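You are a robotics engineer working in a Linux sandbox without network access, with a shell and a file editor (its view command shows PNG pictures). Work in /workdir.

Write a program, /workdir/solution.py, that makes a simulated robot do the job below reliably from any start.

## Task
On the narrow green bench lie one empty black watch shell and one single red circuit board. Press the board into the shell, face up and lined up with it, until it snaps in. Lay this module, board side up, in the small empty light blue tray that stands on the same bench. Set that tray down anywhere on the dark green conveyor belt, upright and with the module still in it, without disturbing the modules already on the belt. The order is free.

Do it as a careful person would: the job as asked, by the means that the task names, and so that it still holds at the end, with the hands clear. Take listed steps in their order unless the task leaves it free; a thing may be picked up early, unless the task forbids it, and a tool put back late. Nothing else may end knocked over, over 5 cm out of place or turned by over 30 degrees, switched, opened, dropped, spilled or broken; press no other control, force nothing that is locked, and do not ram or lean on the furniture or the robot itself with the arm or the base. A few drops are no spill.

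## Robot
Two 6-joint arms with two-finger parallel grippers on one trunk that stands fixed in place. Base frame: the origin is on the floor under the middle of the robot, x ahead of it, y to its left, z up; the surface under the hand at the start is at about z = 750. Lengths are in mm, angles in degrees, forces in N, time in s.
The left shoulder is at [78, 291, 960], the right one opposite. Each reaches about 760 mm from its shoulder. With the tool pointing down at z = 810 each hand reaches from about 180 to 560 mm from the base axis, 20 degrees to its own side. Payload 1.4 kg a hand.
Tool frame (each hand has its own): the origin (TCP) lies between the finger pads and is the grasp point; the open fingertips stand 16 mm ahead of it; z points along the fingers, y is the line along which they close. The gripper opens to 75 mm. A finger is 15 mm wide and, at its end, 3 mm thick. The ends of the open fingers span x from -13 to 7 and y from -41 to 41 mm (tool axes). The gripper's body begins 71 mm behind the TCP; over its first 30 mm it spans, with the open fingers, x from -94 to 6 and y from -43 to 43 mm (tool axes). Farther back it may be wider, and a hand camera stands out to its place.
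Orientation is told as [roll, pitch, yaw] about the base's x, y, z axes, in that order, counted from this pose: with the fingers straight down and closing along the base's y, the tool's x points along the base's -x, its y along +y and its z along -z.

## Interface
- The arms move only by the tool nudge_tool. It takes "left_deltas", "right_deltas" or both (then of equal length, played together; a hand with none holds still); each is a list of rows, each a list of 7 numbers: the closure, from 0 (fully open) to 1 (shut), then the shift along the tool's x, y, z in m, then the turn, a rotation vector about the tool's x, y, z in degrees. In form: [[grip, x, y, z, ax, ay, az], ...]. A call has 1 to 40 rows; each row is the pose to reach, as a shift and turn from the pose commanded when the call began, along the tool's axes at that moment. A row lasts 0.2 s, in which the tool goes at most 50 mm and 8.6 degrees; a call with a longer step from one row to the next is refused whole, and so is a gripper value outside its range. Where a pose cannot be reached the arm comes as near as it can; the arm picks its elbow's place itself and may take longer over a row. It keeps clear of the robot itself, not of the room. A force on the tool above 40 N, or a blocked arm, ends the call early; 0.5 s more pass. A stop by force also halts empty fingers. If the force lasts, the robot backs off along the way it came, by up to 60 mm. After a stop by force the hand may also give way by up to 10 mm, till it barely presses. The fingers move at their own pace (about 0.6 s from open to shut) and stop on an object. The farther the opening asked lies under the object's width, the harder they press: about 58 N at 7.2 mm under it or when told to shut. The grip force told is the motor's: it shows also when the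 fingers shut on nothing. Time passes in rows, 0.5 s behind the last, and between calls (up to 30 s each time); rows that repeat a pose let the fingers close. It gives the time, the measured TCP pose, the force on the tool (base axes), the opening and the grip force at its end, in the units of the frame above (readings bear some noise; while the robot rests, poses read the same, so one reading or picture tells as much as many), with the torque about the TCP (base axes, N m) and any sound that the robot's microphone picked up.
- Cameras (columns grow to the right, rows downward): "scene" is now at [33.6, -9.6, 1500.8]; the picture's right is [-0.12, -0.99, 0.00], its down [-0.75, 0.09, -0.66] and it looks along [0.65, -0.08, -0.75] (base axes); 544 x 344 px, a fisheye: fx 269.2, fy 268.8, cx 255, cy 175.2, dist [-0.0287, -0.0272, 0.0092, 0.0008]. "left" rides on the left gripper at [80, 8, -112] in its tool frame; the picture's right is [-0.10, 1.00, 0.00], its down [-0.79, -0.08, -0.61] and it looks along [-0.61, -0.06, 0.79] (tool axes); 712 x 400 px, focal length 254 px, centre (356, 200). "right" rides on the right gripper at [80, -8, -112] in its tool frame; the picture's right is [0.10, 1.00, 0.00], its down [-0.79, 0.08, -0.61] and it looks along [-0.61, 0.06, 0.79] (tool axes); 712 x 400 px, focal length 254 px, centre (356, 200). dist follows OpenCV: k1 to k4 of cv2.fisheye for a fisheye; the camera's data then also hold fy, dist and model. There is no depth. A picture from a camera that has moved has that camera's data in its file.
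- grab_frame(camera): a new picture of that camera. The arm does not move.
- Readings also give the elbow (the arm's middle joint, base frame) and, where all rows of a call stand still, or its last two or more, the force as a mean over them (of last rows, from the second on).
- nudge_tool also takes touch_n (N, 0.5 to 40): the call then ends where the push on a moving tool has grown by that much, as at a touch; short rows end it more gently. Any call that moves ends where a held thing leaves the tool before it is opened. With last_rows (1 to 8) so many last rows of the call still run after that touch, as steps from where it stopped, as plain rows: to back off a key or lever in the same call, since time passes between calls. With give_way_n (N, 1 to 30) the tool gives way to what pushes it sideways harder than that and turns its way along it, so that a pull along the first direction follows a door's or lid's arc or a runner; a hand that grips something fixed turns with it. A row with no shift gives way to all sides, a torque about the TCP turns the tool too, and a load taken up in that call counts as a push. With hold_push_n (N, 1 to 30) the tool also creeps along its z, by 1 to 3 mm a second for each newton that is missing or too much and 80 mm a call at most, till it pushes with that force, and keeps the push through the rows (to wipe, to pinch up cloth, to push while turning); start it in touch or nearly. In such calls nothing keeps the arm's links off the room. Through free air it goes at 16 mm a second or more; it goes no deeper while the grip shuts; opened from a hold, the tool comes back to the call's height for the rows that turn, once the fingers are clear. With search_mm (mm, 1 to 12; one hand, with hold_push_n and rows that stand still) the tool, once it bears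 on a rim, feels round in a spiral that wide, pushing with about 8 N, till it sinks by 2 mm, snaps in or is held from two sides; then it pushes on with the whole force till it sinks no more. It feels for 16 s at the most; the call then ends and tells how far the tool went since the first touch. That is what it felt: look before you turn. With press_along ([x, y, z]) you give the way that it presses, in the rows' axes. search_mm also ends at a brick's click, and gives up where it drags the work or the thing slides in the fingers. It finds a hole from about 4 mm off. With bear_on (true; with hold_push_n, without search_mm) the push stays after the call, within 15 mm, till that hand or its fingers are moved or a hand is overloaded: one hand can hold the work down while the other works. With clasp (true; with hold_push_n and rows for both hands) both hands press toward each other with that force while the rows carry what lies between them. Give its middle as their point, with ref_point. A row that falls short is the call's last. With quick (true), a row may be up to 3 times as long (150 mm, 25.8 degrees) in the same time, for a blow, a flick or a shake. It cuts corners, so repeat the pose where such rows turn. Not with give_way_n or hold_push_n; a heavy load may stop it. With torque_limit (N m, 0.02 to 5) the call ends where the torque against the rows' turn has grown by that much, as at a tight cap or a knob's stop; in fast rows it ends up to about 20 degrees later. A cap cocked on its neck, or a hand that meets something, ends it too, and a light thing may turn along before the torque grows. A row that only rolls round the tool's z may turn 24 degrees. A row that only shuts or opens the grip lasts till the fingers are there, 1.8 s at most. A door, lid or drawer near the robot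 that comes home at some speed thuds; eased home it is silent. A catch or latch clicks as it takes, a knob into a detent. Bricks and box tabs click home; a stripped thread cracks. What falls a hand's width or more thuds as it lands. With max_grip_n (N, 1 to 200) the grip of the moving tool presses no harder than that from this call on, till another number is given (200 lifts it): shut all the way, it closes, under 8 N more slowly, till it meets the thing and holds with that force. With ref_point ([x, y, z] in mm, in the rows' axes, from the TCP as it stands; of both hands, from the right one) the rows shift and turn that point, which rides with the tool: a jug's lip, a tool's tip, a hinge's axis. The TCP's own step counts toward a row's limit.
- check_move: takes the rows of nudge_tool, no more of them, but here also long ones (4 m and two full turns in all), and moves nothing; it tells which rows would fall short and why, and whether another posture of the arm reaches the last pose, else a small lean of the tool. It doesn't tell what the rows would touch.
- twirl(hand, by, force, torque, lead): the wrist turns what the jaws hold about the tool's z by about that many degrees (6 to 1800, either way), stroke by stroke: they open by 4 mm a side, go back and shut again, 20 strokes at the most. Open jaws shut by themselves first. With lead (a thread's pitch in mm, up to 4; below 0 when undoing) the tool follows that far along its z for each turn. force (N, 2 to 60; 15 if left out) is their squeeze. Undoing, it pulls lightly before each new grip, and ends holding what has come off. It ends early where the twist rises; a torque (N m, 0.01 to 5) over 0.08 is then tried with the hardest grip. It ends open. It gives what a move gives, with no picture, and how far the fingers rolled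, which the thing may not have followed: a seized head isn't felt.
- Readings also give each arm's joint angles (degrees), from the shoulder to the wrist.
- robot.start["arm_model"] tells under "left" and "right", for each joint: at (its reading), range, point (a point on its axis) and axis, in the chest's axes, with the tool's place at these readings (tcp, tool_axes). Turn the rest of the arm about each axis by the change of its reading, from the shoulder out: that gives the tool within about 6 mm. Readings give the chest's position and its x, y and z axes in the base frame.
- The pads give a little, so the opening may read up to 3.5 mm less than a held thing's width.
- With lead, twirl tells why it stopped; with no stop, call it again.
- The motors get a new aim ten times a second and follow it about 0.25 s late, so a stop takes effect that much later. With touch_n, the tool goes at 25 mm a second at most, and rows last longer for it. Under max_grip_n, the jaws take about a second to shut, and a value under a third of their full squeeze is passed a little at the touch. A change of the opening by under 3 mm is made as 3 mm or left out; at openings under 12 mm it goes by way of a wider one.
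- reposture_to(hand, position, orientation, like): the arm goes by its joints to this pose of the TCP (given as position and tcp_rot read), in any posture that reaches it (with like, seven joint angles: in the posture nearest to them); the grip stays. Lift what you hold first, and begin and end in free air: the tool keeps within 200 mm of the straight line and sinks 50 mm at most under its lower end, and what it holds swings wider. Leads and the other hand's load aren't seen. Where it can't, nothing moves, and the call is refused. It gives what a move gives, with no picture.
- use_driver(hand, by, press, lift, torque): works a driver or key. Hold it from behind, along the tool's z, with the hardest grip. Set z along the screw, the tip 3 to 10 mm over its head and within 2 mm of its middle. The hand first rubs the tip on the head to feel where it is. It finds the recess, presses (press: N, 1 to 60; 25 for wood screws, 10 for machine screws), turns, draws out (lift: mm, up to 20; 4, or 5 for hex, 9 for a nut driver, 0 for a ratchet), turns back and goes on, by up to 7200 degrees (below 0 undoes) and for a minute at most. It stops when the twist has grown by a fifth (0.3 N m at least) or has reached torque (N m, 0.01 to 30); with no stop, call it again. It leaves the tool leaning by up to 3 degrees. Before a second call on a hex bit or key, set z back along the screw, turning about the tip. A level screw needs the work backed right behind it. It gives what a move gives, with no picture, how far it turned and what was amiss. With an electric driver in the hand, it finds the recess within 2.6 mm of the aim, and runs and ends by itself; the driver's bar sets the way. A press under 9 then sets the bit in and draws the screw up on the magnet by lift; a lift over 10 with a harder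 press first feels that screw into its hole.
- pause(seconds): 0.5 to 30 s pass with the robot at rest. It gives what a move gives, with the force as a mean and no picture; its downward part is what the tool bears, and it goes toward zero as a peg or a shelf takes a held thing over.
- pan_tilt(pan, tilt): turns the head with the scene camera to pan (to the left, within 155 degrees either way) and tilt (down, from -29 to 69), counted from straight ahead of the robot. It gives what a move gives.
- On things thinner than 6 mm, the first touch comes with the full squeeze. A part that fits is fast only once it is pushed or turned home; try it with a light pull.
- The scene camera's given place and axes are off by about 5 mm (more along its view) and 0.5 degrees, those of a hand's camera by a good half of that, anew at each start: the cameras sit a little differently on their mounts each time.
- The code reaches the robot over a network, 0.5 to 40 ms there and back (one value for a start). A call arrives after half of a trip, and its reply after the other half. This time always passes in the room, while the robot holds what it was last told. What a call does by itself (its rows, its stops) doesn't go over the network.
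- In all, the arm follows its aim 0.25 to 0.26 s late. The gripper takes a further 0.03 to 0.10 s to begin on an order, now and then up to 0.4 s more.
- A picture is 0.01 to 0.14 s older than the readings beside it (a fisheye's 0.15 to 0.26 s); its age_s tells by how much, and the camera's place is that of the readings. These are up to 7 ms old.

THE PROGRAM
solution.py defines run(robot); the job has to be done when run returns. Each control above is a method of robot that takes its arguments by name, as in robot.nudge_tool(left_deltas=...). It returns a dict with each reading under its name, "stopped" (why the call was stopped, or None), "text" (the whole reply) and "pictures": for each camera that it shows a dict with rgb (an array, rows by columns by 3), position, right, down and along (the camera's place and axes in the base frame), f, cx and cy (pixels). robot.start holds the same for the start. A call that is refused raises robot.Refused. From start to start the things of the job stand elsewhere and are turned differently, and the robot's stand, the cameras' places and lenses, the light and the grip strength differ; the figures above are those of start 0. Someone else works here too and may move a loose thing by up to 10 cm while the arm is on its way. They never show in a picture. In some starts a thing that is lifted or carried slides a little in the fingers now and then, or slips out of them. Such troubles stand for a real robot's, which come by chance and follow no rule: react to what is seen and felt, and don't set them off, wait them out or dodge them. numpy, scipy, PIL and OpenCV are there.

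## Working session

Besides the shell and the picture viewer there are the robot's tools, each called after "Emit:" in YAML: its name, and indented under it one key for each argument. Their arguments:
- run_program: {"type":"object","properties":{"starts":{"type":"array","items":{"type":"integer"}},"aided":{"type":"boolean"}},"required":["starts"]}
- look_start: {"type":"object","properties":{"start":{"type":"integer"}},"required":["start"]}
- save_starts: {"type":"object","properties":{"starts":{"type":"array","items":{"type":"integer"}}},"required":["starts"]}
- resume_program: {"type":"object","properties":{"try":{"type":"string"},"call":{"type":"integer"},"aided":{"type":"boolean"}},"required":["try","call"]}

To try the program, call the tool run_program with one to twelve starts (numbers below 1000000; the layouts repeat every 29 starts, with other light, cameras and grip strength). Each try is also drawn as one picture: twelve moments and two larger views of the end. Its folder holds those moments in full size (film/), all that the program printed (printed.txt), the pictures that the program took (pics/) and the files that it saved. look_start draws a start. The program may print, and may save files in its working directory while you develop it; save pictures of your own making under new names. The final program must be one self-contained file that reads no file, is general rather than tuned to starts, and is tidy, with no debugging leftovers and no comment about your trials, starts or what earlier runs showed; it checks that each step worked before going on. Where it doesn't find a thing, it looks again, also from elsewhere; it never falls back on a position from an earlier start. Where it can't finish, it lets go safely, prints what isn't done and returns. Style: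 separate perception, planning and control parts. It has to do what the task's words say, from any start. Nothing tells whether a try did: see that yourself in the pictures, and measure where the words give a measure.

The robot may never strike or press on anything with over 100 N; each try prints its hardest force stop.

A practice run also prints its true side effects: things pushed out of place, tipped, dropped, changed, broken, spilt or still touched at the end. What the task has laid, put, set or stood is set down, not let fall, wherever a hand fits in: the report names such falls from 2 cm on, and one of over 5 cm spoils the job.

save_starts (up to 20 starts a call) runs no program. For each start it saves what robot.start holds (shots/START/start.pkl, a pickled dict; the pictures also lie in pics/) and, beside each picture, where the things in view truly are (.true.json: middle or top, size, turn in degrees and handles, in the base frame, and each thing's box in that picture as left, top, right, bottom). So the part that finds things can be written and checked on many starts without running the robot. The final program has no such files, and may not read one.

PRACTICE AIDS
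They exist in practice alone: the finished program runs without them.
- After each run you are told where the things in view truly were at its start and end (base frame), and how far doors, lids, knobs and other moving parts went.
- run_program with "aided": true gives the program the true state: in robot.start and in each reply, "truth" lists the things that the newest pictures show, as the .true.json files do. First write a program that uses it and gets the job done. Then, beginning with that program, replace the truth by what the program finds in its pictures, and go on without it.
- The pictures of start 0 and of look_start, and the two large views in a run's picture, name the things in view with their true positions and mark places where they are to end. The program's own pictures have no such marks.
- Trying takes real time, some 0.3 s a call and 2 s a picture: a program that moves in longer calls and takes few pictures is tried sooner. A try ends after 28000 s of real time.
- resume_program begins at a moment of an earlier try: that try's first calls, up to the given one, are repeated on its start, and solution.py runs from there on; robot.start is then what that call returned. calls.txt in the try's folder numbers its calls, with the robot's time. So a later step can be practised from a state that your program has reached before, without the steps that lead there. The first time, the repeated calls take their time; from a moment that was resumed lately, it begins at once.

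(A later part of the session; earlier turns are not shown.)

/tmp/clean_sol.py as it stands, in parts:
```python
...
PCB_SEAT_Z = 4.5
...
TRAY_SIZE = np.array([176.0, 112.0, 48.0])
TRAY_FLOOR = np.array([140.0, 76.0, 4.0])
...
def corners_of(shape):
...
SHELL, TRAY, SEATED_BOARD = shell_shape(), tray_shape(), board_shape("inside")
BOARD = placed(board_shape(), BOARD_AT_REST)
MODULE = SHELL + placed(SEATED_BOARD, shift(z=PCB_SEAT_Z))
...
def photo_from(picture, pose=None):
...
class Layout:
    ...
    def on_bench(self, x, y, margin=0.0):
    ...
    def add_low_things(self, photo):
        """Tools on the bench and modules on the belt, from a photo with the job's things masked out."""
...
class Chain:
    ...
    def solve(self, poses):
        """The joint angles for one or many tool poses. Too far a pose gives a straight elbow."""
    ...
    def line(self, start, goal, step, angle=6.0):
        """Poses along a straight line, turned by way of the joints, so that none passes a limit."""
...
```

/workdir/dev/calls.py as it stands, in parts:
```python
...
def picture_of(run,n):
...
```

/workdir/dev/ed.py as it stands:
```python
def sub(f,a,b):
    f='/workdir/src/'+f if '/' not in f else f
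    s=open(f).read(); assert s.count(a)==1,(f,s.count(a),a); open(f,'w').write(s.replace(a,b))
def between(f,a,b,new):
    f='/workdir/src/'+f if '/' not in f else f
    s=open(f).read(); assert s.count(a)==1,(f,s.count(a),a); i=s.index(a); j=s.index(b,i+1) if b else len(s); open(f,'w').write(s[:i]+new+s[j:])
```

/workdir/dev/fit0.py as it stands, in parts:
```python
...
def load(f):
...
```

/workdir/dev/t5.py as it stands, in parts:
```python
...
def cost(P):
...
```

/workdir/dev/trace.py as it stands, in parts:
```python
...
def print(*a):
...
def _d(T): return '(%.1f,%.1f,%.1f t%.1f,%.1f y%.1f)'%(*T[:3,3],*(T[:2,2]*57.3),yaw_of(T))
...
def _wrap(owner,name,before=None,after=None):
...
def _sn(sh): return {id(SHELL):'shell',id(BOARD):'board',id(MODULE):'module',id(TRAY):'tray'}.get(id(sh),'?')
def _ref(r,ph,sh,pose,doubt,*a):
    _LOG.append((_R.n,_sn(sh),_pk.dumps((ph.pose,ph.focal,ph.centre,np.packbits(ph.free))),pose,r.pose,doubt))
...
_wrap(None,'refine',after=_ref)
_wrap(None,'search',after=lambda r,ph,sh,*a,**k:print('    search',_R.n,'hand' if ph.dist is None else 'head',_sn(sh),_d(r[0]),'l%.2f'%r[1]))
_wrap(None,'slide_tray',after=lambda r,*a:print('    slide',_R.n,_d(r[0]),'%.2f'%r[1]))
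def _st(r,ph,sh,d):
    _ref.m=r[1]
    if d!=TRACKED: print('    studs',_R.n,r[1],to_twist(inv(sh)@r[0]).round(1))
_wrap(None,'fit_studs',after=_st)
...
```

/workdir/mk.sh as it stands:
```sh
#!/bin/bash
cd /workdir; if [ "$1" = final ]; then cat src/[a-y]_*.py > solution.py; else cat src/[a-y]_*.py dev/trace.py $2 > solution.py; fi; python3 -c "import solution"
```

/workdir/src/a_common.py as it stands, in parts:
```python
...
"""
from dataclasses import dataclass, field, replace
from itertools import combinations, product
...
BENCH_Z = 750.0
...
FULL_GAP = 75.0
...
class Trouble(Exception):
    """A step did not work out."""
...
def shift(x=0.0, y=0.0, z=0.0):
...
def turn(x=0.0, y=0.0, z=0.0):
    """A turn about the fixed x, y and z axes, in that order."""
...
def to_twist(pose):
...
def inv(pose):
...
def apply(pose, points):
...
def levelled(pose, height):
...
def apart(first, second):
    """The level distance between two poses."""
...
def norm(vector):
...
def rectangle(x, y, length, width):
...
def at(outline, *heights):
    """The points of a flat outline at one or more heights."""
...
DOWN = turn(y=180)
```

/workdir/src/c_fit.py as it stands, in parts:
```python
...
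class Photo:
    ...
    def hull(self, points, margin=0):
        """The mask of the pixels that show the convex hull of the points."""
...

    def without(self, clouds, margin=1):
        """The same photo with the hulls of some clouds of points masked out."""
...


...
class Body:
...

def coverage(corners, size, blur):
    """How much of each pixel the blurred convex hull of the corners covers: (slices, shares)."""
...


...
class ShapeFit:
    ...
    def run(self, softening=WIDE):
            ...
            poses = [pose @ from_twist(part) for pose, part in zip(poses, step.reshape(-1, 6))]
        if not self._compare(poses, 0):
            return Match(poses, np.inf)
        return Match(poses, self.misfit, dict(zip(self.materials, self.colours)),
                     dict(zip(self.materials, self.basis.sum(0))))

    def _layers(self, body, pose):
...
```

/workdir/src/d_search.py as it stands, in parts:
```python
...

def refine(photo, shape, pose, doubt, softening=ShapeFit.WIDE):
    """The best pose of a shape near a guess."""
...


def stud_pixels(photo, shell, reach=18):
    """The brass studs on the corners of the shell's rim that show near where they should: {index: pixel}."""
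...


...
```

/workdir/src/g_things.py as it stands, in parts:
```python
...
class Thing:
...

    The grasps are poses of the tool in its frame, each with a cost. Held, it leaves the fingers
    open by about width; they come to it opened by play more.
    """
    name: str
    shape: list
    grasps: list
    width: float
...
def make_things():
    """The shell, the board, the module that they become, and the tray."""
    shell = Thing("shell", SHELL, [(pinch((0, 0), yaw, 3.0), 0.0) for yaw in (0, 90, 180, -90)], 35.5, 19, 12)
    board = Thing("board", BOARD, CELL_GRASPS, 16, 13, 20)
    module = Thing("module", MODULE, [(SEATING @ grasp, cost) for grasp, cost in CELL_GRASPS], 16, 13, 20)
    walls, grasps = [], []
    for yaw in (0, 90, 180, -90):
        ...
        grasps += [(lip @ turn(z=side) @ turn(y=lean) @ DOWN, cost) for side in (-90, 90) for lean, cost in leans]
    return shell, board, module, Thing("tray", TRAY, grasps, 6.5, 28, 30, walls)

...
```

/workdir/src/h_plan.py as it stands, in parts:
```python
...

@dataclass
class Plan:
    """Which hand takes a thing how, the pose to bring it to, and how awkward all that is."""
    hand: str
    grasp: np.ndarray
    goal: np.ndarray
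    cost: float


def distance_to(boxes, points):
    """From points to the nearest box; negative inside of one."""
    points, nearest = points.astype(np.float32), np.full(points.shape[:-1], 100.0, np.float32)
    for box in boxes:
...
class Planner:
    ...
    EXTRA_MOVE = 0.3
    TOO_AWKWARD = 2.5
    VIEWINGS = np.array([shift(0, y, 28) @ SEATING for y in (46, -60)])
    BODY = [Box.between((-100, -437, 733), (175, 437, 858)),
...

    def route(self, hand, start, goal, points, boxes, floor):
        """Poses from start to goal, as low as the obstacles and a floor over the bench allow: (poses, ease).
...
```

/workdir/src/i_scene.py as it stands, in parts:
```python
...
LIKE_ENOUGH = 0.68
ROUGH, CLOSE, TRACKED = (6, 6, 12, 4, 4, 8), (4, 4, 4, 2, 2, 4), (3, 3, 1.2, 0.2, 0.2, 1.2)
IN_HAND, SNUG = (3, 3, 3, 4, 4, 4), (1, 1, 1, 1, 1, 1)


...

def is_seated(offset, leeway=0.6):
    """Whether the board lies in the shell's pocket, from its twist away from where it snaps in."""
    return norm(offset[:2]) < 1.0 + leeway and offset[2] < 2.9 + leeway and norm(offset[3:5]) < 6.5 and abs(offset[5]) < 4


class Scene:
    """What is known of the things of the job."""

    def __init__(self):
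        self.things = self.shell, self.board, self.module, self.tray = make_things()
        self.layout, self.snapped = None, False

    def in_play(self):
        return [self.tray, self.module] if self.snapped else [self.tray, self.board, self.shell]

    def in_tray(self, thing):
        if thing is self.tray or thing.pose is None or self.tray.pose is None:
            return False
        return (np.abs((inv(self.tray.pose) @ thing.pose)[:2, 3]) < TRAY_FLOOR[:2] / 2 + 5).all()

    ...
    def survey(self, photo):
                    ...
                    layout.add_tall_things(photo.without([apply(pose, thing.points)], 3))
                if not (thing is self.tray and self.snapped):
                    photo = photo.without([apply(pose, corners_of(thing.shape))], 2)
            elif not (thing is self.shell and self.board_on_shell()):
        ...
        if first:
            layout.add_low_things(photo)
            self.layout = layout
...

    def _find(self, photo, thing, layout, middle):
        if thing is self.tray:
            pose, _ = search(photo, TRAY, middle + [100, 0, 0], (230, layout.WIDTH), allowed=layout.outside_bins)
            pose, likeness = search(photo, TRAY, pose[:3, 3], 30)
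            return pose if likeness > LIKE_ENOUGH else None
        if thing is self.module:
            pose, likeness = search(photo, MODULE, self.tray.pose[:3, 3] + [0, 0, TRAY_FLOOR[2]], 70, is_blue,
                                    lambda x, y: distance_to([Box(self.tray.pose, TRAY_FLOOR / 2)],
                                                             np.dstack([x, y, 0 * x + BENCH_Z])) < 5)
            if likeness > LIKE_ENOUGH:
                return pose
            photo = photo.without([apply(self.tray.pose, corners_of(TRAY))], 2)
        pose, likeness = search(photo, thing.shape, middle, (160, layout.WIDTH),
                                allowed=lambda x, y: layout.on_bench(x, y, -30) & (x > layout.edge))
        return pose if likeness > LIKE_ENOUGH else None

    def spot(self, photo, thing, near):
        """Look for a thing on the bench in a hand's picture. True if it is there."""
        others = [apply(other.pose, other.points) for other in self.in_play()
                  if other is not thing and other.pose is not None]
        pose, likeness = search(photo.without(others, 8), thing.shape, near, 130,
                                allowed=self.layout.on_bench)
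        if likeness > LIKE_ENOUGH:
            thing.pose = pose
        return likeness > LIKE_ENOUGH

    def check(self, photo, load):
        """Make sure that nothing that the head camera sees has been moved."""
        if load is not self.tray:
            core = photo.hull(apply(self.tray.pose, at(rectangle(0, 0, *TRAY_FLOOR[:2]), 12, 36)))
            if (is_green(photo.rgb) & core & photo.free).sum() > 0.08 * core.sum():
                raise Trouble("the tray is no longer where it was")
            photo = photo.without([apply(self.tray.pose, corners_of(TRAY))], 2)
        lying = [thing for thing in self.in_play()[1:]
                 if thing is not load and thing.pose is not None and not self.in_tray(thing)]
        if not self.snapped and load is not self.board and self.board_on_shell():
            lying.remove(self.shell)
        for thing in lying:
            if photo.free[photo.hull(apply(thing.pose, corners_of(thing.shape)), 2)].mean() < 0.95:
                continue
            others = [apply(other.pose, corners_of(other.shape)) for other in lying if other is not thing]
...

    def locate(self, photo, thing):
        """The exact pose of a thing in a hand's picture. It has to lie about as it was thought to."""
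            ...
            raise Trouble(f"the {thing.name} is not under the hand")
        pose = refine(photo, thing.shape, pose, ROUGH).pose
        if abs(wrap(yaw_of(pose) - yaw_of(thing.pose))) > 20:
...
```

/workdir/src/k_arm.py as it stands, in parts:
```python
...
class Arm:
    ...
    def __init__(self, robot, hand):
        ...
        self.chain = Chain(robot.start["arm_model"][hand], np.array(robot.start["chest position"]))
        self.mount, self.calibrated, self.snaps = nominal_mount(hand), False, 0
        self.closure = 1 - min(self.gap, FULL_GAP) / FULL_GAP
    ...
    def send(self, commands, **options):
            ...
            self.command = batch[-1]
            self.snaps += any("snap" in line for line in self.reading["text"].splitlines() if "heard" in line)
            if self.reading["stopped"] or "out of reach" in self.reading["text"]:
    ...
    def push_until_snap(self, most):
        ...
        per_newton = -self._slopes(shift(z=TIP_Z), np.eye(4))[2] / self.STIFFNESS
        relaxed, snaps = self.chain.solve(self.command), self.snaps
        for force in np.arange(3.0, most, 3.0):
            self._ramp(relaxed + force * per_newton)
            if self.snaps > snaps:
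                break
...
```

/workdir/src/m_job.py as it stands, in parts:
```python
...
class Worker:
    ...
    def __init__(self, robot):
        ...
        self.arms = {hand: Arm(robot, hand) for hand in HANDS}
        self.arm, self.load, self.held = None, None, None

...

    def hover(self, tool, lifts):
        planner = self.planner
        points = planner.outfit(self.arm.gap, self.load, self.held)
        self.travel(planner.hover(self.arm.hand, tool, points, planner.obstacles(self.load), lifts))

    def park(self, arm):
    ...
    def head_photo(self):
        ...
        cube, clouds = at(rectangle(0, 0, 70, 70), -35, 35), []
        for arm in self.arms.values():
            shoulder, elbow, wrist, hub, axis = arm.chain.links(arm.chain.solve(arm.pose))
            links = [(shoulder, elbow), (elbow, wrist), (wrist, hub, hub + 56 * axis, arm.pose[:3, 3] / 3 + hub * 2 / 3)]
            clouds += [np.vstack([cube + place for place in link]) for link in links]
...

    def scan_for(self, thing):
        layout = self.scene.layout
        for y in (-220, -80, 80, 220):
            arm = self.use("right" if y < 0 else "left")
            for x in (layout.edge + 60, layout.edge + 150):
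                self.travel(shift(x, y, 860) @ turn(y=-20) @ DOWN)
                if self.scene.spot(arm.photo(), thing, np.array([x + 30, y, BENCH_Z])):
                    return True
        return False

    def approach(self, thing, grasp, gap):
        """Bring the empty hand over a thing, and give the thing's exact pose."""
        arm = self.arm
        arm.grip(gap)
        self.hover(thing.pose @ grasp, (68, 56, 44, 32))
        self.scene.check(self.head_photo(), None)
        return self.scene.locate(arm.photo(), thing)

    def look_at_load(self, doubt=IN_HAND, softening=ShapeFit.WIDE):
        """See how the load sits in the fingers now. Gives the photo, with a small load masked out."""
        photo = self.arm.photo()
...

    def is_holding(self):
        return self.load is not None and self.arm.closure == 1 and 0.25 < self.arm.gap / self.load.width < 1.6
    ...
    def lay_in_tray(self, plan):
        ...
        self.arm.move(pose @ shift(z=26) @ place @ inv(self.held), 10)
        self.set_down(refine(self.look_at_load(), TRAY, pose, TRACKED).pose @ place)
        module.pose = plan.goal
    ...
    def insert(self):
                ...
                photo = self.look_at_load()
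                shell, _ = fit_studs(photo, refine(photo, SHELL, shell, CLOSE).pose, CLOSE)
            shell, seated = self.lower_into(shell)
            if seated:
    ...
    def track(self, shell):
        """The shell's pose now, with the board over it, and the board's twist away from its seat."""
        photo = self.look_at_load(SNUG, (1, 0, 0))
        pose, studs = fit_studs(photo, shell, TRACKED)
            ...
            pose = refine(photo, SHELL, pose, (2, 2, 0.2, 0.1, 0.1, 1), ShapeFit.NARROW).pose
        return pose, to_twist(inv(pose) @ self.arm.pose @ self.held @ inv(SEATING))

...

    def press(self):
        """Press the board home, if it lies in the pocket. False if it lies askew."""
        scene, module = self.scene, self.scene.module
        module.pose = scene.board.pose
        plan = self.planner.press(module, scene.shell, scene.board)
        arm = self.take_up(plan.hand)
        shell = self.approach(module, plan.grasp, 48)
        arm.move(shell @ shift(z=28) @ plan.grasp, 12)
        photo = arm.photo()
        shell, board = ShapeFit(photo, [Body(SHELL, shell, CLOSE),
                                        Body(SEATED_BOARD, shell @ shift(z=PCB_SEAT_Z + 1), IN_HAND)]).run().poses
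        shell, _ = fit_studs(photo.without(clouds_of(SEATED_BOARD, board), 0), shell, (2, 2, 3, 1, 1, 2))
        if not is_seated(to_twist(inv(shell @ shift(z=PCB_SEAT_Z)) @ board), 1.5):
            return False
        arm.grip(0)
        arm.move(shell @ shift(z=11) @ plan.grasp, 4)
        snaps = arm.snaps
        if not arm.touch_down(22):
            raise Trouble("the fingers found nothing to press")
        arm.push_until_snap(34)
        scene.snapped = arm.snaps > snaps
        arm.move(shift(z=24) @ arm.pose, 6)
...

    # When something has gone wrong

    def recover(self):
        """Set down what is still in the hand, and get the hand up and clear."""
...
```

View /workdir/pics/o.png

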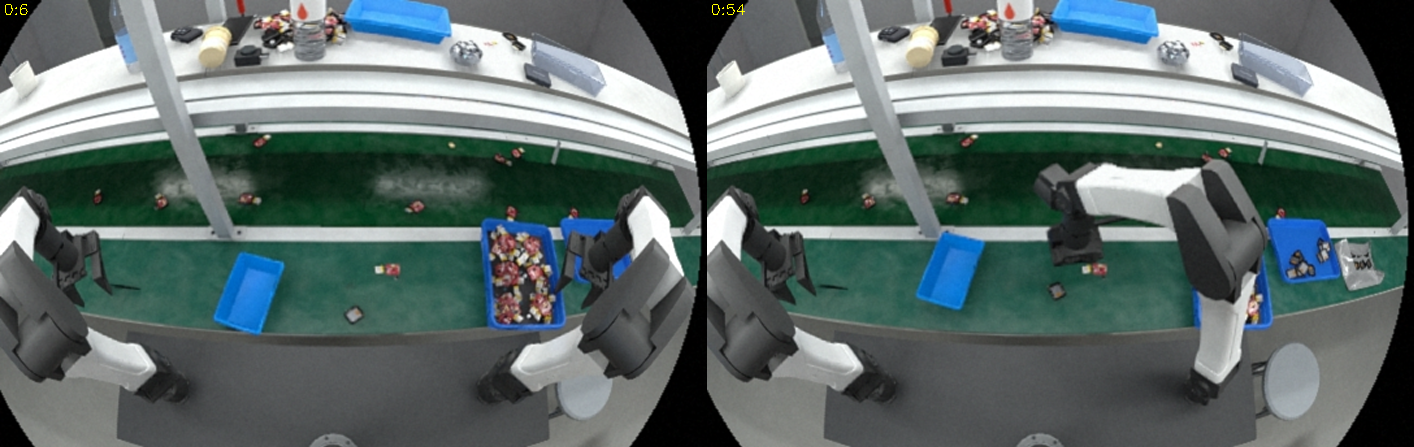

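```bash
cd /workdir; cp -r src /tmp/src_021; cat > /tmp/e1.py <<'EOF'
exec(open('/workdir/dev/ed.py').read())
between('d_search.py','def refine(','def stud_pixels','''def refine(photo, shape, pose, doubt, softenings=(ShapeFit.WIDE, ShapeFit.NARROW)):
    """The best pose of a shape near a guess."""
    if shape is TRAY:
        photo, shape = blue_outline(photo), [("tray", points, "") for _, points, _ in TRAY[:2]]
    fit = ShapeFit(photo, [Body(shape, pose, doubt)])
    return min(map(fit.run, softenings), key=lambda match: match.misfit).pose


''')
open('/workdir/src/d_search.py','a').write('''

def refit(photo, shape, pose, doubt, softenings=(ShapeFit.WIDE, ShapeFit.NARROW)):
    """The pose of a shape that was seen a moment ago. The black shell is told best by its studs."""
    if shape is SHELL:
        pose, studs = fit_studs(photo, pose, doubt)
        return pose if studs >= 2 else refine(photo, SHELL, pose, (2, 2, 0.2, 0.1, 0.1, 1), [ShapeFit.NARROW])
    return refine(photo, shape, pose, doubt, softenings)
''')
# Match: drop unused fields
between('c_fit.py','@dataclass\nclass Match','def coverage','''@dataclass
class Match:
    """Fitted poses, and the mean misfit of the pixels."""
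    poses: list
    misfit: float

    @property
    def pose(self):
        return self.poses[0]


''')
sub('c_fit.py','''        if not self._compare(poses, 0):
            return Match(poses, np.inf)
        return Match(poses, self.misfit, dict(zip(self.materials, self.colours)),
                     dict(zip(self.materials, self.basis.sum(0))))
''','''        return Match(poses, self.misfit if self._compare(poses, 0) else np.inf)
''')
sub('a_common.py','dataclass, field, replace','dataclass, replace')
sub('c_fit.py','''    def without(self, clouds''','''    def within(self, points):
        """The same photo with all but the hull of some points masked out."""
        return replace(self, free=self.free & self.hull(points))

    def without(self, clouds''')

# scene
sub('i_scene.py','''ROUGH, CLOSE, TRACKED = (6, 6, 12, 4, 4, 8), (4, 4, 4, 2, 2, 4), (3, 3, 1.2, 0.2, 0.2, 1.2)
IN_HAND, SNUG = (3, 3, 3, 4, 4, 4), (1, 1, 1, 1, 1, 1)
''','''
# How far a pose may be off, along and about the thing's axes.
ROUGH = (6, 6, 12, 4, 4, 8)
CLOSE = (4, 4, 4, 2, 2, 4)
TRACKED = (3, 3, 1.2, 0.2, 0.2, 1.2)
IN_HAND = (3, 3, 3, 4, 4, 4)
SNUG = (1, 1, 1, 1, 1, 1)
''')
between('i_scene.py','def is_seated','class Scene','''def is_seated(offset, leeway=0.6):
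    """Whether the board lies in the shell's pocket, from its twist away from where it snaps in."""
    in_line = norm(offset[3:5]) < 6.5 and abs(offset[5]) < 4
    return in_line and norm(offset[:2]) < 1.0 + leeway and offset[2] < 2.9 + leeway


def fit_assembly(photo, shell):
    """The pose of a shell with the board lying loose on it, and the board's twist away from its seat."""
    bodies = [Body(SHELL, shell, CLOSE), Body(SEATED_BOARD, shell @ shift(z=PCB_SEAT_Z + 1), IN_HAND)]
    shell, board = ShapeFit(photo, bodies).run().poses
    shell, _ = fit_studs(photo.without(clouds_of(SEATED_BOARD, board), 0), shell, (2, 2, 3, 1, 1, 2))
    offset = to_twist(inv(shell @ shift(z=PCB_SEAT_Z)) @ board)
    # One picture tells little of the board's distance, so some of its height is taken back along the sight line.
    sight = apply(inv(shell), photo.pose[:3, 3])
    offset[:3] -= sight / sight[2] * np.clip(offset[2] - 2, -2, 2)
    return shell, offset


''')
between('i_scene.py','    def _find(','    def locate(','''    def _find(self, photo, thing, layout, middle):
        if thing is self.tray:
            pose, _ = search(photo, TRAY, middle + [100, 0, 0], (230, layout.WIDTH), allowed=layout.outside_bins)
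            finds = [search(photo, TRAY, pose[:3, 3], 30)]
        else:
            finds = [self._search_tray(photo)] if thing is self.module else []
            finds.append(search(photo.without([apply(self.tray.pose, corners_of(TRAY))], 2), thing.shape, middle,
                                (160, layout.WIDTH), allowed=lambda x, y: layout.on_bench(x, y, -30) & (x > layout.edge)))
        pose, likeness = max(finds, key=lambda find: find[1])
        return pose if likeness > LIKE_ENOUGH else None

    def _search_tray(self, photo):
        opening = apply(self.tray.pose, at(rectangle(0, 0, *TRAY_SIZE[:2] - 12), TRAY_SIZE[2]))
        return search(photo.within(opening), MODULE, apply(self.tray.pose, [0, 0, TRAY_FLOOR[2]]), 70, is_blue)

    def spot(self, photo, thing, near):
        """Look for a thing on the bench in a hand's picture. True if it is there."""
        others = [apply(other.pose, other.points) for other in self.in_play()
                  if other is not thing and other.pose is not None]
        pose, likeness = search(photo.without(others, 8), thing.shape, near, 130, allowed=self.layout.on_bench)
        if likeness > LIKE_ENOUGH:
            thing.pose = pose
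        return likeness > LIKE_ENOUGH

    def spot_in_tray(self, photo):
        """Look for the module in the tray in a hand's picture. True if it is there."""
        tray = self.locate(photo, self.tray)
        pose, likeness = self._search_tray(replace(photo, pose=self.tray.pose @ inv(tray) @ photo.pose))
        if likeness > LIKE_ENOUGH:
            self.module.pose = pose
        return likeness > LIKE_ENOUGH

    def expect(self, photo, thing, pose):
        """Make sure that the picture does not show bare ground where a thing should be."""
        core = photo.within(apply(pose, thing.core))
        ground, most = (is_green, 0.1) if thing is self.tray else (self.ground_under(thing), 0.5)
        if ground(core.rgb[core.free]).sum() > most * core.free.sum() + 10:
            raise Trouble(f"the {thing.name} is no longer where it was")

    def check(self, photo, load):
        """Make sure that nothing that the head camera sees has been moved."""
        if load is not self.tray:
            self.expect(photo, self.tray, self.tray.pose)
            photo = photo.without([apply(self.tray.pose, corners_of(TRAY))], 2)
        lying = [thing for thing in self.in_play()[1:]
                 if thing is not load and thing.pose is not None and not self.in_tray(thing)]
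        if not self.snapped and load is not self.board and self.board_on_shell():
            lying.remove(self.shell)
        for thing in lying:
            if photo.free[photo.hull(apply(thing.pose, corners_of(thing.shape)), 2)].mean() < 0.95:
                continue
            others = [apply(other.pose, corners_of(other.shape)) for other in lying if other is not thing]
            pose, likeness = search(photo.without(others), thing.shape, thing.pose[:3, 3], 60)
            if likeness < 0.6 or apart(pose, thing.pose) > 28:
                raise Trouble(f"the {thing.name} is no longer where it was")

''')
sub('i_scene.py','pose = refine(photo, thing.shape, pose, ROUGH).pose','pose = refine(photo, thing.shape, pose, ROUGH)')
sub('i_scene.py','''                if not (thing is self.tray and self.snapped):
                    photo''','''                if thing is not self.tray:
                    photo''')
sub('i_scene.py','layout.add_low_things(photo)','layout.add_low_things(photo.without([apply(self.tray.pose, corners_of(TRAY))], 2))')

# things: core
sub('g_things.py','''    The grasps are poses of the tool in its frame, each with a cost. Held, it leaves the fingers
    open by about width; they come to it opened by play more.
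    """
    name: str
    shape: list
''','''    Its core is a part that never looks like the ground. The grasps are poses of the tool in its frame,
    each with a cost. Held, it leaves the fingers open by about width; they come to it opened by play more.
    """
    name: str
    shape: list
    core: np.ndarray
''')
between('g_things.py','    shell = Thing("shell"','    walls, grasps','''    core = at(rectangle(0, 0, 26, 20), 3.5)
    shell = Thing("shell", SHELL, core, [(pinch((0, 0), yaw, 3.0), 0.0) for yaw in (0, 90, 180, -90)], 35.5, 19, 12)
    board = Thing("board", BOARD, core, CELL_GRASPS, 16, 13, 20)
    module = Thing("module", MODULE, core, [(SEATING @ grasp, cost) for grasp, cost in CELL_GRASPS], 16, 13, 20)
''')
sub('g_things.py','''    return shell, board, module, Thing("tray", TRAY, grasps, 6.5, 28, 30, walls)''',
'''    tray = Thing("tray", TRAY, at(rectangle(0, 0, *TRAY_FLOOR[:2]), 12, 36), grasps, 6.5, 28, 30, walls)
    return shell, board, module, tray''')
sub('h_plan.py','    TOO_AWKWARD = 2.5\n','    TOO_AWKWARD = 1.2\n')

# worker
between('m_job.py','    def scan_for(','    def approach(','''    def scan_for(self, thing):
        """Look for a thing with the hands' cameras, in the tray and along the bench. True if it was found."""
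        layout, tray = self.scene.layout, self.scene.tray
        if thing is self.scene.module:
            plan = self.planner.transfer(tray, tray.pose[None])
            arm = self.use(plan.hand)
            arm.grip(FULL_GAP)
            self.hover(tray.pose @ plan.grasp)
            if self.scene.spot_in_tray(arm.photo()):
                return True
        for y in (-220, -80, 80, 220):
            arm = self.use("right" if y < 0 else "left")
            arm.grip(FULL_GAP)
            for x in (layout.edge + 60, layout.edge + 150):
                self.travel(shift(x, y, 860) @ turn(y=-20) @ DOWN)
                if self.scene.spot(arm.photo(), thing, np.array([x + 30, y, BENCH_Z])):
                    return True
        return False

''')
sub('m_job.py','''    def hover(self, tool, lifts):
        planner = self.planner
        points = planner.outfit(self.arm.gap, self.load, self.held)
        self.travel(planner.hover(self.arm.hand, tool, points, planner.obstacles(self.load), lifts))
''','''    def hover(self, tool):
        self.travel(self.planner.hover(self.arm.hand, tool, self.arm.gap))
''')
sub('m_job.py','self.hover(thing.pose @ grasp, (68, 56, 44, 32))','self.hover(thing.pose @ grasp)')
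between('h_plan.py','    def hover(','    def route(','''    def hover(self, hand, tool, gap):
        """The highest place over a tool pose that leaves room, or else the one that leaves most."""
        poses = np.array([shift(z=lift) @ tool for lift in (68, 56, 44, 32)])
        return poses[np.minimum(self.ease(hand, poses, gripper_points(gap), self.obstacles()), 12).argmax()]

''')
between('m_job.py','    def look_at_load(','    def is_holding','''    def look_again(self, photo, thing, pose, doubt):
        """The pose of a thing that the hand is closing in on."""
        pose = refit(photo, thing.shape, pose, doubt)
        self.scene.expect(photo, thing, pose)
        return pose

    def look_at_load(self, doubt=IN_HAND, **options):
        """See how the load sits in the fingers now. Gives the photo, with a small load masked out."""
        photo, shape = self.arm.photo(), self.load.shape
        pose = refit(photo, shape, self.arm.pose @ self.held, SNUG if shape is TRAY else doubt, **options)
        self.held = inv(self.arm.pose) @ pose
        return photo.without(clouds_of(shape, pose), 0)

    # Picking up and setting down

    def pick(self, thing, hand, grasp):
        arm = self.take_up(hand)
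        pose = self.approach(thing, grasp, thing.opening)
        arm.move(pose @ shift(z=28) @ grasp, 12)
        pose = self.look_again(arm.photo(), thing, pose, CLOSE)
        for lift, step in ((0, 6),) if thing is self.scene.tray else ((11, 5), (0, 3)):
            arm.move(pose @ shift(z=lift) @ grasp, step)
            pose = self.look_again(arm.photo(), thing, pose, TRACKED)
        miss = to_twist(inv(pose @ grasp) @ arm.pose)
        if norm(miss[:2]) > thing.play / 3 or miss[2] < -7:
            raise Trouble(f"the fingers did not get round the {thing.name}")
        arm.grip(0, thing.squeeze)
        self.load, self.held = thing, inv(arm.pose) @ pose
        if not self.is_holding():
            raise Trouble(f"the fingers missed the {thing.name}")
        arm.move(shift(z=20) @ arm.pose, 7)
        self.look_at_load()
        if not self.is_holding() or (self.held @ grasp)[2, 3] > 9:
            raise Trouble(f"the {thing.name} did not come up with the hand")

''')
sub('m_job.py','self.set_down(refine(self.look_at_load(), TRAY, pose, TRACKED).pose @ place)','self.set_down(self.look_again(self.look_at_load(), tray, pose, TRACKED) @ place)')
sub('m_job.py','''                shell, _ = fit_studs(photo, refine(photo, SHELL, shell, CLOSE).pose, CLOSE)
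''','''                shell = self.look_again(photo, scene.shell, refine(photo, SHELL, shell, CLOSE), CLOSE)
''')
between('m_job.py','        photo = self.look_at_load(SNUG','        return pose, to_twist','''        pose = refit(self.look_at_load(SNUG, softenings=[(1, 0, 0)]), SHELL, shell, TRACKED)
''')
between('m_job.py','    def press(self)','    # When something','''    def press(self):
        """Press the board home, if it lies in the pocket. True if it snapped in."""
        scene, module = self.scene, self.scene.module
        module.pose = scene.board.pose
        plan = self.planner.press(module, scene.shell, scene.board)
        arm = self.take_up(plan.hand)
        shell = self.approach(module, plan.grasp, 48)
        arm.move(shell @ shift(z=28) @ plan.grasp, 12)
        photo = arm.photo()
        shell, offset = fit_assembly(photo, shell)
        scene.expect(photo, module, shell)
        if is_seated(offset, 1.5):
            arm.grip(0)
            arm.move(shell @ shift(z=11) @ plan.grasp, 4)
            if arm.touch_down(22):
                arm.push_until_snap(34)
            scene.snapped = arm.heard_snap
            arm.move(shift(z=24) @ arm.pose, 6)
        return scene.snapped

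''')
sub('k_arm.py','self.mount, self.calibrated, self.snaps = nominal_mount(hand), False, 0','self.mount, self.calibrated, self.heard_snap = nominal_mount(hand), False, False')
sub('k_arm.py','self.snaps += any(','self.heard_snap |= any(')
sub('k_arm.py','relaxed, snaps = self.chain.solve(self.command), self.snaps','relaxed = self.chain.solve(self.command)')
sub('k_arm.py','if self.snaps > snaps:','if self.heard_snap:')
between('m_job.py','    def recover(self)',None,'''    def recover(self, in_place):
        """Get the hand free, and set down what is still in it: on a good spot, or right where it is."""
        arm = self.arm
        self.scene.snapped = any(each.heard_snap for each in self.arms.values())
        if self.load and not self.is_holding():
            self.let_go()
        if not arm.in_step:
            arm.send([shift(z=lift) @ arm.command for lift in (6, 12, 18)])
            arm.get_in_step()
        if self.load and in_place:
            arm.touch_down(160)
            self.let_go()
            arm.move(shift(z=26) @ arm.pose, 9)
        elif self.load:
            self.look_at_load()
            self.load.pose = levelled(arm.pose @ self.held, BENCH_Z)
            spots, detour = self.planner.spots(self.load)
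            spot = spots[(self.planner.access(self.load, arm.hand, inv(self.held), spots, True) + detour).argmin()]
            self.travel(shift(z=22) @ spot @ inv(self.held))
            self.set_down(spot)

    def withdraw(self):
        for arm in self.arms.values():
            self.park(arm)


# --------------------------------------------------------------------------------------
# Control: the job
# --------------------------------------------------------------------------------------

class Job:
    """Takes the next step that the scene calls for, and looks afresh after any trouble."""
    MOST_STEPS = 36
    MOST_TROUBLES = 12

    def __init__(self, robot):
        self.worker, self.troubles = Worker(robot), (Trouble, robot.Refused, ValueError, cv2.error)
        self.scene, self.must_survey = self.worker.scene, True
        self.module_laid = self.tray_set = False

    def left_to_do(self):
        steps = (("press the board into the shell", self.scene.snapped),
                 ("lay the module in the tray", self.module_laid),
                 ("set the tray on the belt", self.tray_set),
                 ("see that all is in its place", not self.must_survey))
        return [step for step, done in steps if not done]

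    def assemble(self):
        worker, scene = self.worker, self.scene
        if scene.board_on_shell():
            if not worker.press():
                worker.carry(scene.board, worker.planner.transfer(scene.board, *worker.planner.spots(scene.board)))
            return
        hand, thing, plan = worker.planner.prepare(*scene.things)
        if thing:
            worker.carry(thing, plan)
        else:
            worker.pick(scene.board, hand, scene.board.grasps[0][0])
            worker.insert()

    def load_tray(self):
        """A module that has slipped into the tray is laid down anew, if the hand gets at it."""
        worker, scene = self.worker, self.scene
        plan, last = worker.planner.next_move(scene.module, *worker.planner.in_tray(scene.module, scene.tray))
        if scene.in_tray(scene.module) and (plan.cost > Planner.TOO_AWKWARD or not last):
            self.module_laid = True
        elif last:
            worker.lay_in_tray(plan)
            self.module_laid = self.must_survey = True
        else:
            worker.carry(scene.module, plan)

    def deliver(self):
        """A tray that has slipped onto the belt is set down anew, if the hand gets at it."""
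        worker, scene = self.worker, self.scene
        plan, last = worker.planner.next_move(scene.tray, *worker.planner.on_belt(scene.tray))
        if scene.tray_on_belt() and (plan.cost > Planner.TOO_AWKWARD or not last):
            self.tray_set = True
        else:
            scene.module.pose, self.must_survey = None, True
            worker.carry(scene.tray, plan)
            self.tray_set = last

    def step(self):
        scene = self.scene
        if self.must_survey:
            self.worker.survey()
            self.must_survey = False
            self.module_laid = self.module_laid and scene.in_tray(scene.module)
            self.tray_set = self.tray_set and scene.tray_on_belt()
        if not scene.snapped:
            self.assemble()
        elif not self.module_laid:
            self.load_tray()
        elif not self.tray_set:
            self.deliver()

    def attempt(self, action, *arguments):
        """True if the action went through without trouble."""
        try:
            action(*arguments)
        except self.troubles as trouble:
            print(f"Trouble: {trouble}")
            self.must_survey = True
            return False
        return True

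    def work(self):
        troubles = 0
        for _ in range(self.MOST_STEPS):
            if not self.attempt(self.step):
                troubles += 1
                any(self.attempt(self.worker.recover, in_place) for in_place in (False, False, True, True))
            if troubles >= self.MOST_TROUBLES or not self.left_to_do():
                break
        self.attempt(self.worker.withdraw)
        left = self.left_to_do()
        print(f"Not done: {'; '.join(left)}." if left else "Done: the tray stands on the belt with the module in it.")


def run(robot):
    Job(robot).work()
''')
sub('m_job.py','''        for arm in self.arms.values():
            self.park(arm)
        for pan, tilt''','''        self.withdraw()
        for pan, tilt''')
sub('m_job.py','self.arm, self.load, self.held = None, None, None','self.arm, self.load, self.held = self.arms["right"], None, None')
t='/workdir/dev/trace.py'
between(t,'def _ref(','_wrap(None,\'search\'','''def _ref(r,ph,sh,pose,doubt,*a,**k):
    _LOG.append((_R.n,_sn(sh),_pk.dumps((ph.pose,ph.focal,ph.centre,np.packbits(ph.free))),pose,r,doubt))
    if not _trk[0]: print('    fit',_R.n,_sn(sh),_d(r),'moved',to_twist(inv(pose)@r).round(1))
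_trk=[0]
_wrap(Worker,'track',before=lambda *a:_trk.__setitem__(0,1),after=lambda *a:_trk.__setitem__(0,0))
_wrap(None,'refine',after=_ref)
''')
sub(t,"    if d!=TRACKED: print('    studs'","    _LOG.append((_R.n,'studs',_pk.dumps((ph.pose,ph.focal,ph.centre,np.packbits(ph.free))),sh,r[0],d))\n    if not _trk[0]: print('    studs'")
EOF
python3 /tmp/e1.py && ./mk.sh && cat dev/t8.py dev/t9.py
```

```text
exec(open('/workdir/dev/lib.py').read())
exec(open('/workdir/dev/xlib.py').read())
from dev.truth import truth
def tp(t,n):
    T=shift(*t['centre'][:2],750)@turn(z=t['yaw'])
    return T@shift(-13.2,-7.3) if n==BN else T
for s in (0,1,3,7,12,13,14,18,19,22,23,27):
    L=pickle.load(open(f'runs/014_start{s}/log.pkl','rb'))
    e=[e for e in L if e[0]=='scene'][0]; ph=photo_from(e[2]['pictures']['scene'])
    off={3:-50,7:-150,18:-50,19:50,22:50,27:-50}.get(s,0)
    lay=Layout(ph); o=f'{s:2d} {lay.edge:.0f} {lay.rail:.0f} {lay.belt:.0f}'; t0=time.time()
    for n,sh in ((TN,TRAY),(BN,BOARD),(SN,SHELL)):
        t=thing(e[2],n) or list(truth(s).get(n,{0:dict(centre=[412,-127+off],yaw=90)}).values())[0]
        mid=np.array([(lay.edge+lay.rail)/2,0,750])
        if sh is TRAY:
            P,l=search(ph,sh,mid+[100,0,0],(220,500)); P,l=search(ph,sh,P[:3,3],30)
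        else: P,l=search(ph,sh,mid,(140,500),allowed=lay.on_bench)
        ph=ph.without([apply(P,corners_of(sh))],3)
        if sh is TRAY: lay.add_tall_things(ph)
        T=tp(t,n); o+=f' | {(P-T)[:2,3].round()} {wrap(yaw_of(P)-yaw_of(T),180 if n==TN else 360):4.0f} {l:.2f}'
    lay.add_low_things(ph)
    print(o,round(time.time()-t0,1)); print('     ',' '.join('(%d,%d|%d,%d,%d)'%(*(b.pose[:2,3]-[0,off]),*b.half) for b in lay.boxes[1:]))
exec(open('/workdir/dev/lib.py').read())
exec(open('/workdir/dev/xlib.py').read())
from dev.truth import truth
st=pickle.load(open('shots/0/start.pkl','rb'))
chains={h:Chain(st['arm_model'][h],np.array(st['chest position'])) for h in HANDS}
class Lay: pass
def world(s):
    T=truth(s); g=lambda n:list(T[n].values())[0] if n in T else None
    cx,off=g('green conveyor belt')['centre'][:2]; L=Lay(); L.belt=cx-176; L.rail=L.belt-42; L.edge=L.belt-276
    L.boxes=[Box.between((L.belt-4,-2000,1074),(1200,2000,1200)),Box.over(np.array([[L.belt-21,273+off]]),800,22),Box.over(np.array([[L.edge-45,-630+off],[L.belt+30,-330+off]]),70,0),
      Box.over(np.array([[L.belt+62,-220+off]]),30,58),Box.over(np.array([[L.belt+88,230+off]]),30,58),Box.over(np.array([[L.belt+80,497+off]]),30,58),Box.over(np.array([[L.belt+50,-515+off]]),30,58)]
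    th=make_things(); P=lambda t:shift(*t['centre'][:2],750)@turn(z=t['yaw'])
    th[0].pose=P(g(SN)); th[1].pose=P(g(BN) or dict(centre=[L.belt-128,-127+off],yaw=90))@shift(-13.2,-7.3); th[3].pose=P(g(TN))
    return Planner(chains,L,th),th
d=lambda T:'(%d,%d,%d)'%(T[0,3],T[1,3],yaw_of(T))
gi=lambda th,p:[i for i,(g,c) in enumerate(th.grasps) if g is p.grasp][0]
def sim(pl,th):
    shell,board,module,tray=th; o=''
    def rt(t,p):
        _,e=pl.route(p.hand,shift(z=22)@t.pose@p.grasp,shift(z=22)@p.goal@p.grasp,pl.outfit(t.width,t,inv(p.grasp)),pl.obstacles(t),750); return e
    for k in range(4):
        hand,t,p=pl.prepare(*th)
        if t is None: break
        o+=f' {t.name}{d(t.pose)}>{p.hand[0]}{d(p.goal)} {p.cost:.2f} e{rt(t,p):.0f};'; t.pose=p.goal
    o+=f' ins {hand[0]} {pl.insertion(hand,board,shell,shell.pose[None])[0]:.2f} pick {pl.access(board,hand,board.grasps[0][0],board.pose[None],False)[0]:.2f}'
    module.pose=shell.pose; shell.pose=board.pose=None
    o+=f' press {pl.press(module).cost:.2f};'
    for t,goals in ((module,lambda:pl.in_tray(module,tray)),(tray,lambda:pl.on_belt(tray))):
        for k in range(3):
            p,last=pl.next_move(t,*goals()); o+=f' {t.name[0]}>{p.hand[0]}{gi(t,p)}{d(p.goal)} {p.cost:.2f} e{rt(t,p):.0f}'; t.pose=p.goal
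            if last: break
        module.pose=None
    return o
if __name__=='__main__':
  for s in range(29):
    t0=time.time(); o=sim(*world(s)); print(s,o,round(time.time()-t0),flush=True)
```

```bash
cd /workdir; cat > /tmp/e2.py <<'EOF'
exec(open('/workdir/dev/ed.py').read())
between('i_scene.py','    def _find(','    def spot(','''    def _find(self, photo, thing, layout, middle):
        if thing is self.tray:
            pose, _ = search(photo, TRAY, middle + [100, 0, 0], (230, layout.WIDTH), allowed=layout.outside_bins)
            pose, likeness = search(photo, TRAY, pose[:3, 3], 30)
        else:
            on_bench = search(self.without_tray(photo), thing.shape, middle, (160, layout.WIDTH),
                              allowed=lambda x, y: layout.on_bench(x, y, -30) & (x > layout.edge))
            pose, likeness = max(on_bench, self._search_tray(photo, thing), key=lambda found: found[1])
        return pose if likeness > LIKE_ENOUGH else None

    def without_tray(self, photo):
        return photo.without([apply(self.tray.pose, corners_of(TRAY))], 2)

    def _search_tray(self, photo, thing):
        opening = apply(self.tray.pose, at(rectangle(0, 0, *TRAY_SIZE[:2] - 12), TRAY_SIZE[2]))
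        return search(photo.within(opening), thing.shape, apply(self.tray.pose, [0, 0, TRAY_FLOOR[2]]), 70, is_blue)

''')
sub('i_scene.py','self._search_tray(replace(photo, pose=self.tray.pose @ inv(tray) @ photo.pose))','self._search_tray(replace(photo, pose=self.tray.pose @ inv(tray) @ photo.pose), self.module)')
sub('i_scene.py','layout.add_low_things(photo.without([apply(self.tray.pose, corners_of(TRAY))], 2))','layout.add_low_things(self.without_tray(photo))')
sub('i_scene.py','''            photo = photo.without([apply(self.tray.pose, corners_of(TRAY))], 2)
        lying''','''            photo = self.without_tray(photo)
        lying''')
between('i_scene.py','        core = photo.within(','            raise Trouble(f"the {thing.name} is no longer where it was")\n\n    def check','''        core = photo.hull(apply(pose, thing.core))
        is_ground, most = (is_green, 0.08) if thing is self.tray else (self.ground_under(thing), 0.45)
        if is_ground(photo.rgb[core & photo.free]).sum() > most * core.sum():
''')
EOF
python3 /tmp/e2.py && ./mk.sh; ls runs/021_start8/pics | head -5; cat runs/021_start8/pics/00*scene.json | head -c 900; echo; cat > dev/t22.py <<'EOF'
from replay import *
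import json,re,clean_sol as C
def head(run,n):
    f=picture_of(run,n); j=json.load(open(f[:-4]+'.json')); return f,j
_s=C.search
def s2(ph,sh,*a,**k):
    r=_s(ph,sh,*a,**k); L.append('%s%s %.2f'%({id(SHELL):'s',id(BOARD):'b',id(MODULE):'m',id(TRAY):'t'}[id(sh)],'T' if C.is_blue in a else '',r[1])); return r
C.search=s2
for run in sorted(glob.glob('/workdir/runs/02[01]_*')):
    run=run.split('/')[-1]; tr=open(f'/workdir/runs/{run}/trace.txt').read()
    ns=sorted({int(n) for n in re.findall(r'search (\d+) head tray',tr)}); sc=Scene(); out=run
    for n in ns:
        f,j=head(run,n); pic=dict(j); pic['rgb']=cv2.imread(f)[...,::-1].copy()
        if n==ns[0] and run.endswith('14'): print(j.keys())
        sc.snapped=bool(re.search(r'search %d head module'%n,tr)); L=[]
        miss=sc.survey(photo_from(pic)); out+=' | '+' '.join(L[2:])+(' MISS' if miss else '')
    print(out,flush=True)
EOF
cd dev; OMP_NUM_THREADS=1 timeout 500 python3 t22.py
```

```text
000_left.json
000_left.png
000_right.json
000_right.png
000_scene.json
{"position": [22.7, 41.2, 1500.7], "right": [0.5137, -0.8579, 0.0], "down": [-0.6482, -0.3882, -0.6551], "along": [0.562, 0.3365, -0.7556], "f": 269.2, "cx": 255.0, "cy": 175.2, "fy": 268.8, "dist": [-0.0287, -0.0272, 0.0092, 0.0008], "model": "fisheye", "age_s": 0.237}{"position": [24.7, 0.0, 1488.9], "right": [0.0004, -1.0, 0.0], "down": [-0.8482, -0.0004, -0.5296], "along": [0.5296, 0.0002, -0.8482], "f": 269.2, "cx": 255.0, "cy": 175.2, "fy": 268.8, "dist": [-0.0287, -0.0272, 0.0092, 0.0008], "model": "fisheye", "age_s": 0.222}Traceback (most recent call last):
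  File "/workdir/dev/t22.py", line 16, in <module>
    miss=sc.survey(photo_from(pic)); out+=' | '+' '.join(L[2:])+(' MISS' if miss else '')
  File "/tmp/clean_sol.py", line 1164, in survey
    pose = self._find(photo, thing, layout, middle)
  File "/tmp/clean_sol.py", line 1183, in _find
    pose, _ = search(photo, TRAY, middle + [100, 0, 0], (230, layout.WIDTH), allowed=layout.outside_bins)
              ~~~~~~^^^^^^^^^^^^^^^^^^^^^^^^^^^^^^^^^^^^^^^^^^^^^^^^^^^^^^^^^^^^^^^^^^^^^^^^^^^^^^^^^^^^^
  File "/workdir/dev/t22.py", line 7, in s2
    r=_s(ph,sh,*a,**k); L.append('%s%s %.2f'%({id(SHELL):'s',id(BOARD):'b',id(MODULE):'m',id(TRAY):'t'}[id(sh)],'T' if C.is_blue in a else '',r[1])); return r
                                                                                                                       ^^^^^^^^^^^^^^
ValueError: The truth value of an array with more than one element is ambiguous. Use a.any() or a.all()
```

```bash
cd /workdir/dev; sed -i "s/'T' if C.is_blue in a else ''/'T' if a[-1] is C.is_blue else ''/" t22.py; OMP_NUM_THREADS=1 timeout 550 python3 t22.py | cut -c1-260
```

```text
020_start1 | b 0.96 bT 0.47 s 0.87 sT 0.48 | m 0.60 mT 0.96 | m 0.60 mT 0.93
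dict_keys(['position', 'right', 'down', 'along', 'f', 'cx', 'cy', 'fy', 'dist', 'model', 'age_s'])
020_start14 | b 0.96 bT 0.39 s 0.85 sT 0.39 | m 0.60 mT 0.96 | m 0.60 mT 0.90
020_start2 | b 0.95 bT 0.36 s 0.92 sT 0.39 | m 0.63 mT 0.96 | m 0.63 mT 0.87
020_start3 | b 0.96 bT 0.44 s 0.86 sT 0.44 | m 0.61 mT 0.95 | m 0.62 mT 0.87
021_start0 | b 0.96 bT 0.46 s 0.89 sT 0.46 | b 0.96 bT 0.45 s 0.92 sT 0.46 | m 0.59 mT 0.96 | m 0.60 mT 0.92
021_start10 | b 0.96 bT 0.39 s 0.91 sT 0.39 | m 0.95 mT 0.32 | m 0.61 mT 0.96 | m 0.61 mT 0.94
021_start11 | b 0.96 bT 0.37 s 0.91 sT 0.37 | m 0.61 mT 0.96 | m 0.63 mT 0.86
021_start12 | b 0.95 bT 0.50 s 0.90 sT 0.53 | b 0.95 bT 0.49 s 0.86 sT 0.52 | m 0.61 mT 0.96 | m 0.62 mT 0.88
021_start4 | b 0.96 bT 0.23 s 0.91 sT 0.24 | m 0.94 mT 0.23 | m 0.58 mT 0.96 | m 0.59 mT 0.81
021_start5 | b 0.95 bT 0.46 s 0.90 sT 0.45 | m 0.57 mT 0.96 | m 0.57 mT 0.91
021_start6 | b 0.95 bT 0.50 s 0.86 sT 0.51 | m 0.63 mT 0.96 | m 0.62 mT 0.96 | m 0.62 mT 0.96 | m 0.62 mT 0.96 | m 0.64 mT 0.89
021_start7 | b 0.96 bT 0.57 s 0.91 sT 0.56 | b 0.95 bT 0.58 s 0.91 sT 0.56 | m 0.60 mT 0.96 | m 0.59 mT 0.90
021_start8 | b 0.95 bT 0.37 s 0.94 sT 0.40 | m 0.94 mT 0.32 | m 0.94 mT 0.32 | m 0.94 mT 0.32 | m 0.56 mT 0.96 | m 0.57 mT 0.87
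021_start9 | b 0.96 bT 0.40 s 0.88 sT 0.40 | b 0.95 bT 0.39 s 0.92 sT 0.39 | m 0.62 mT 0.96 | m 0.63 mT 0.92
```

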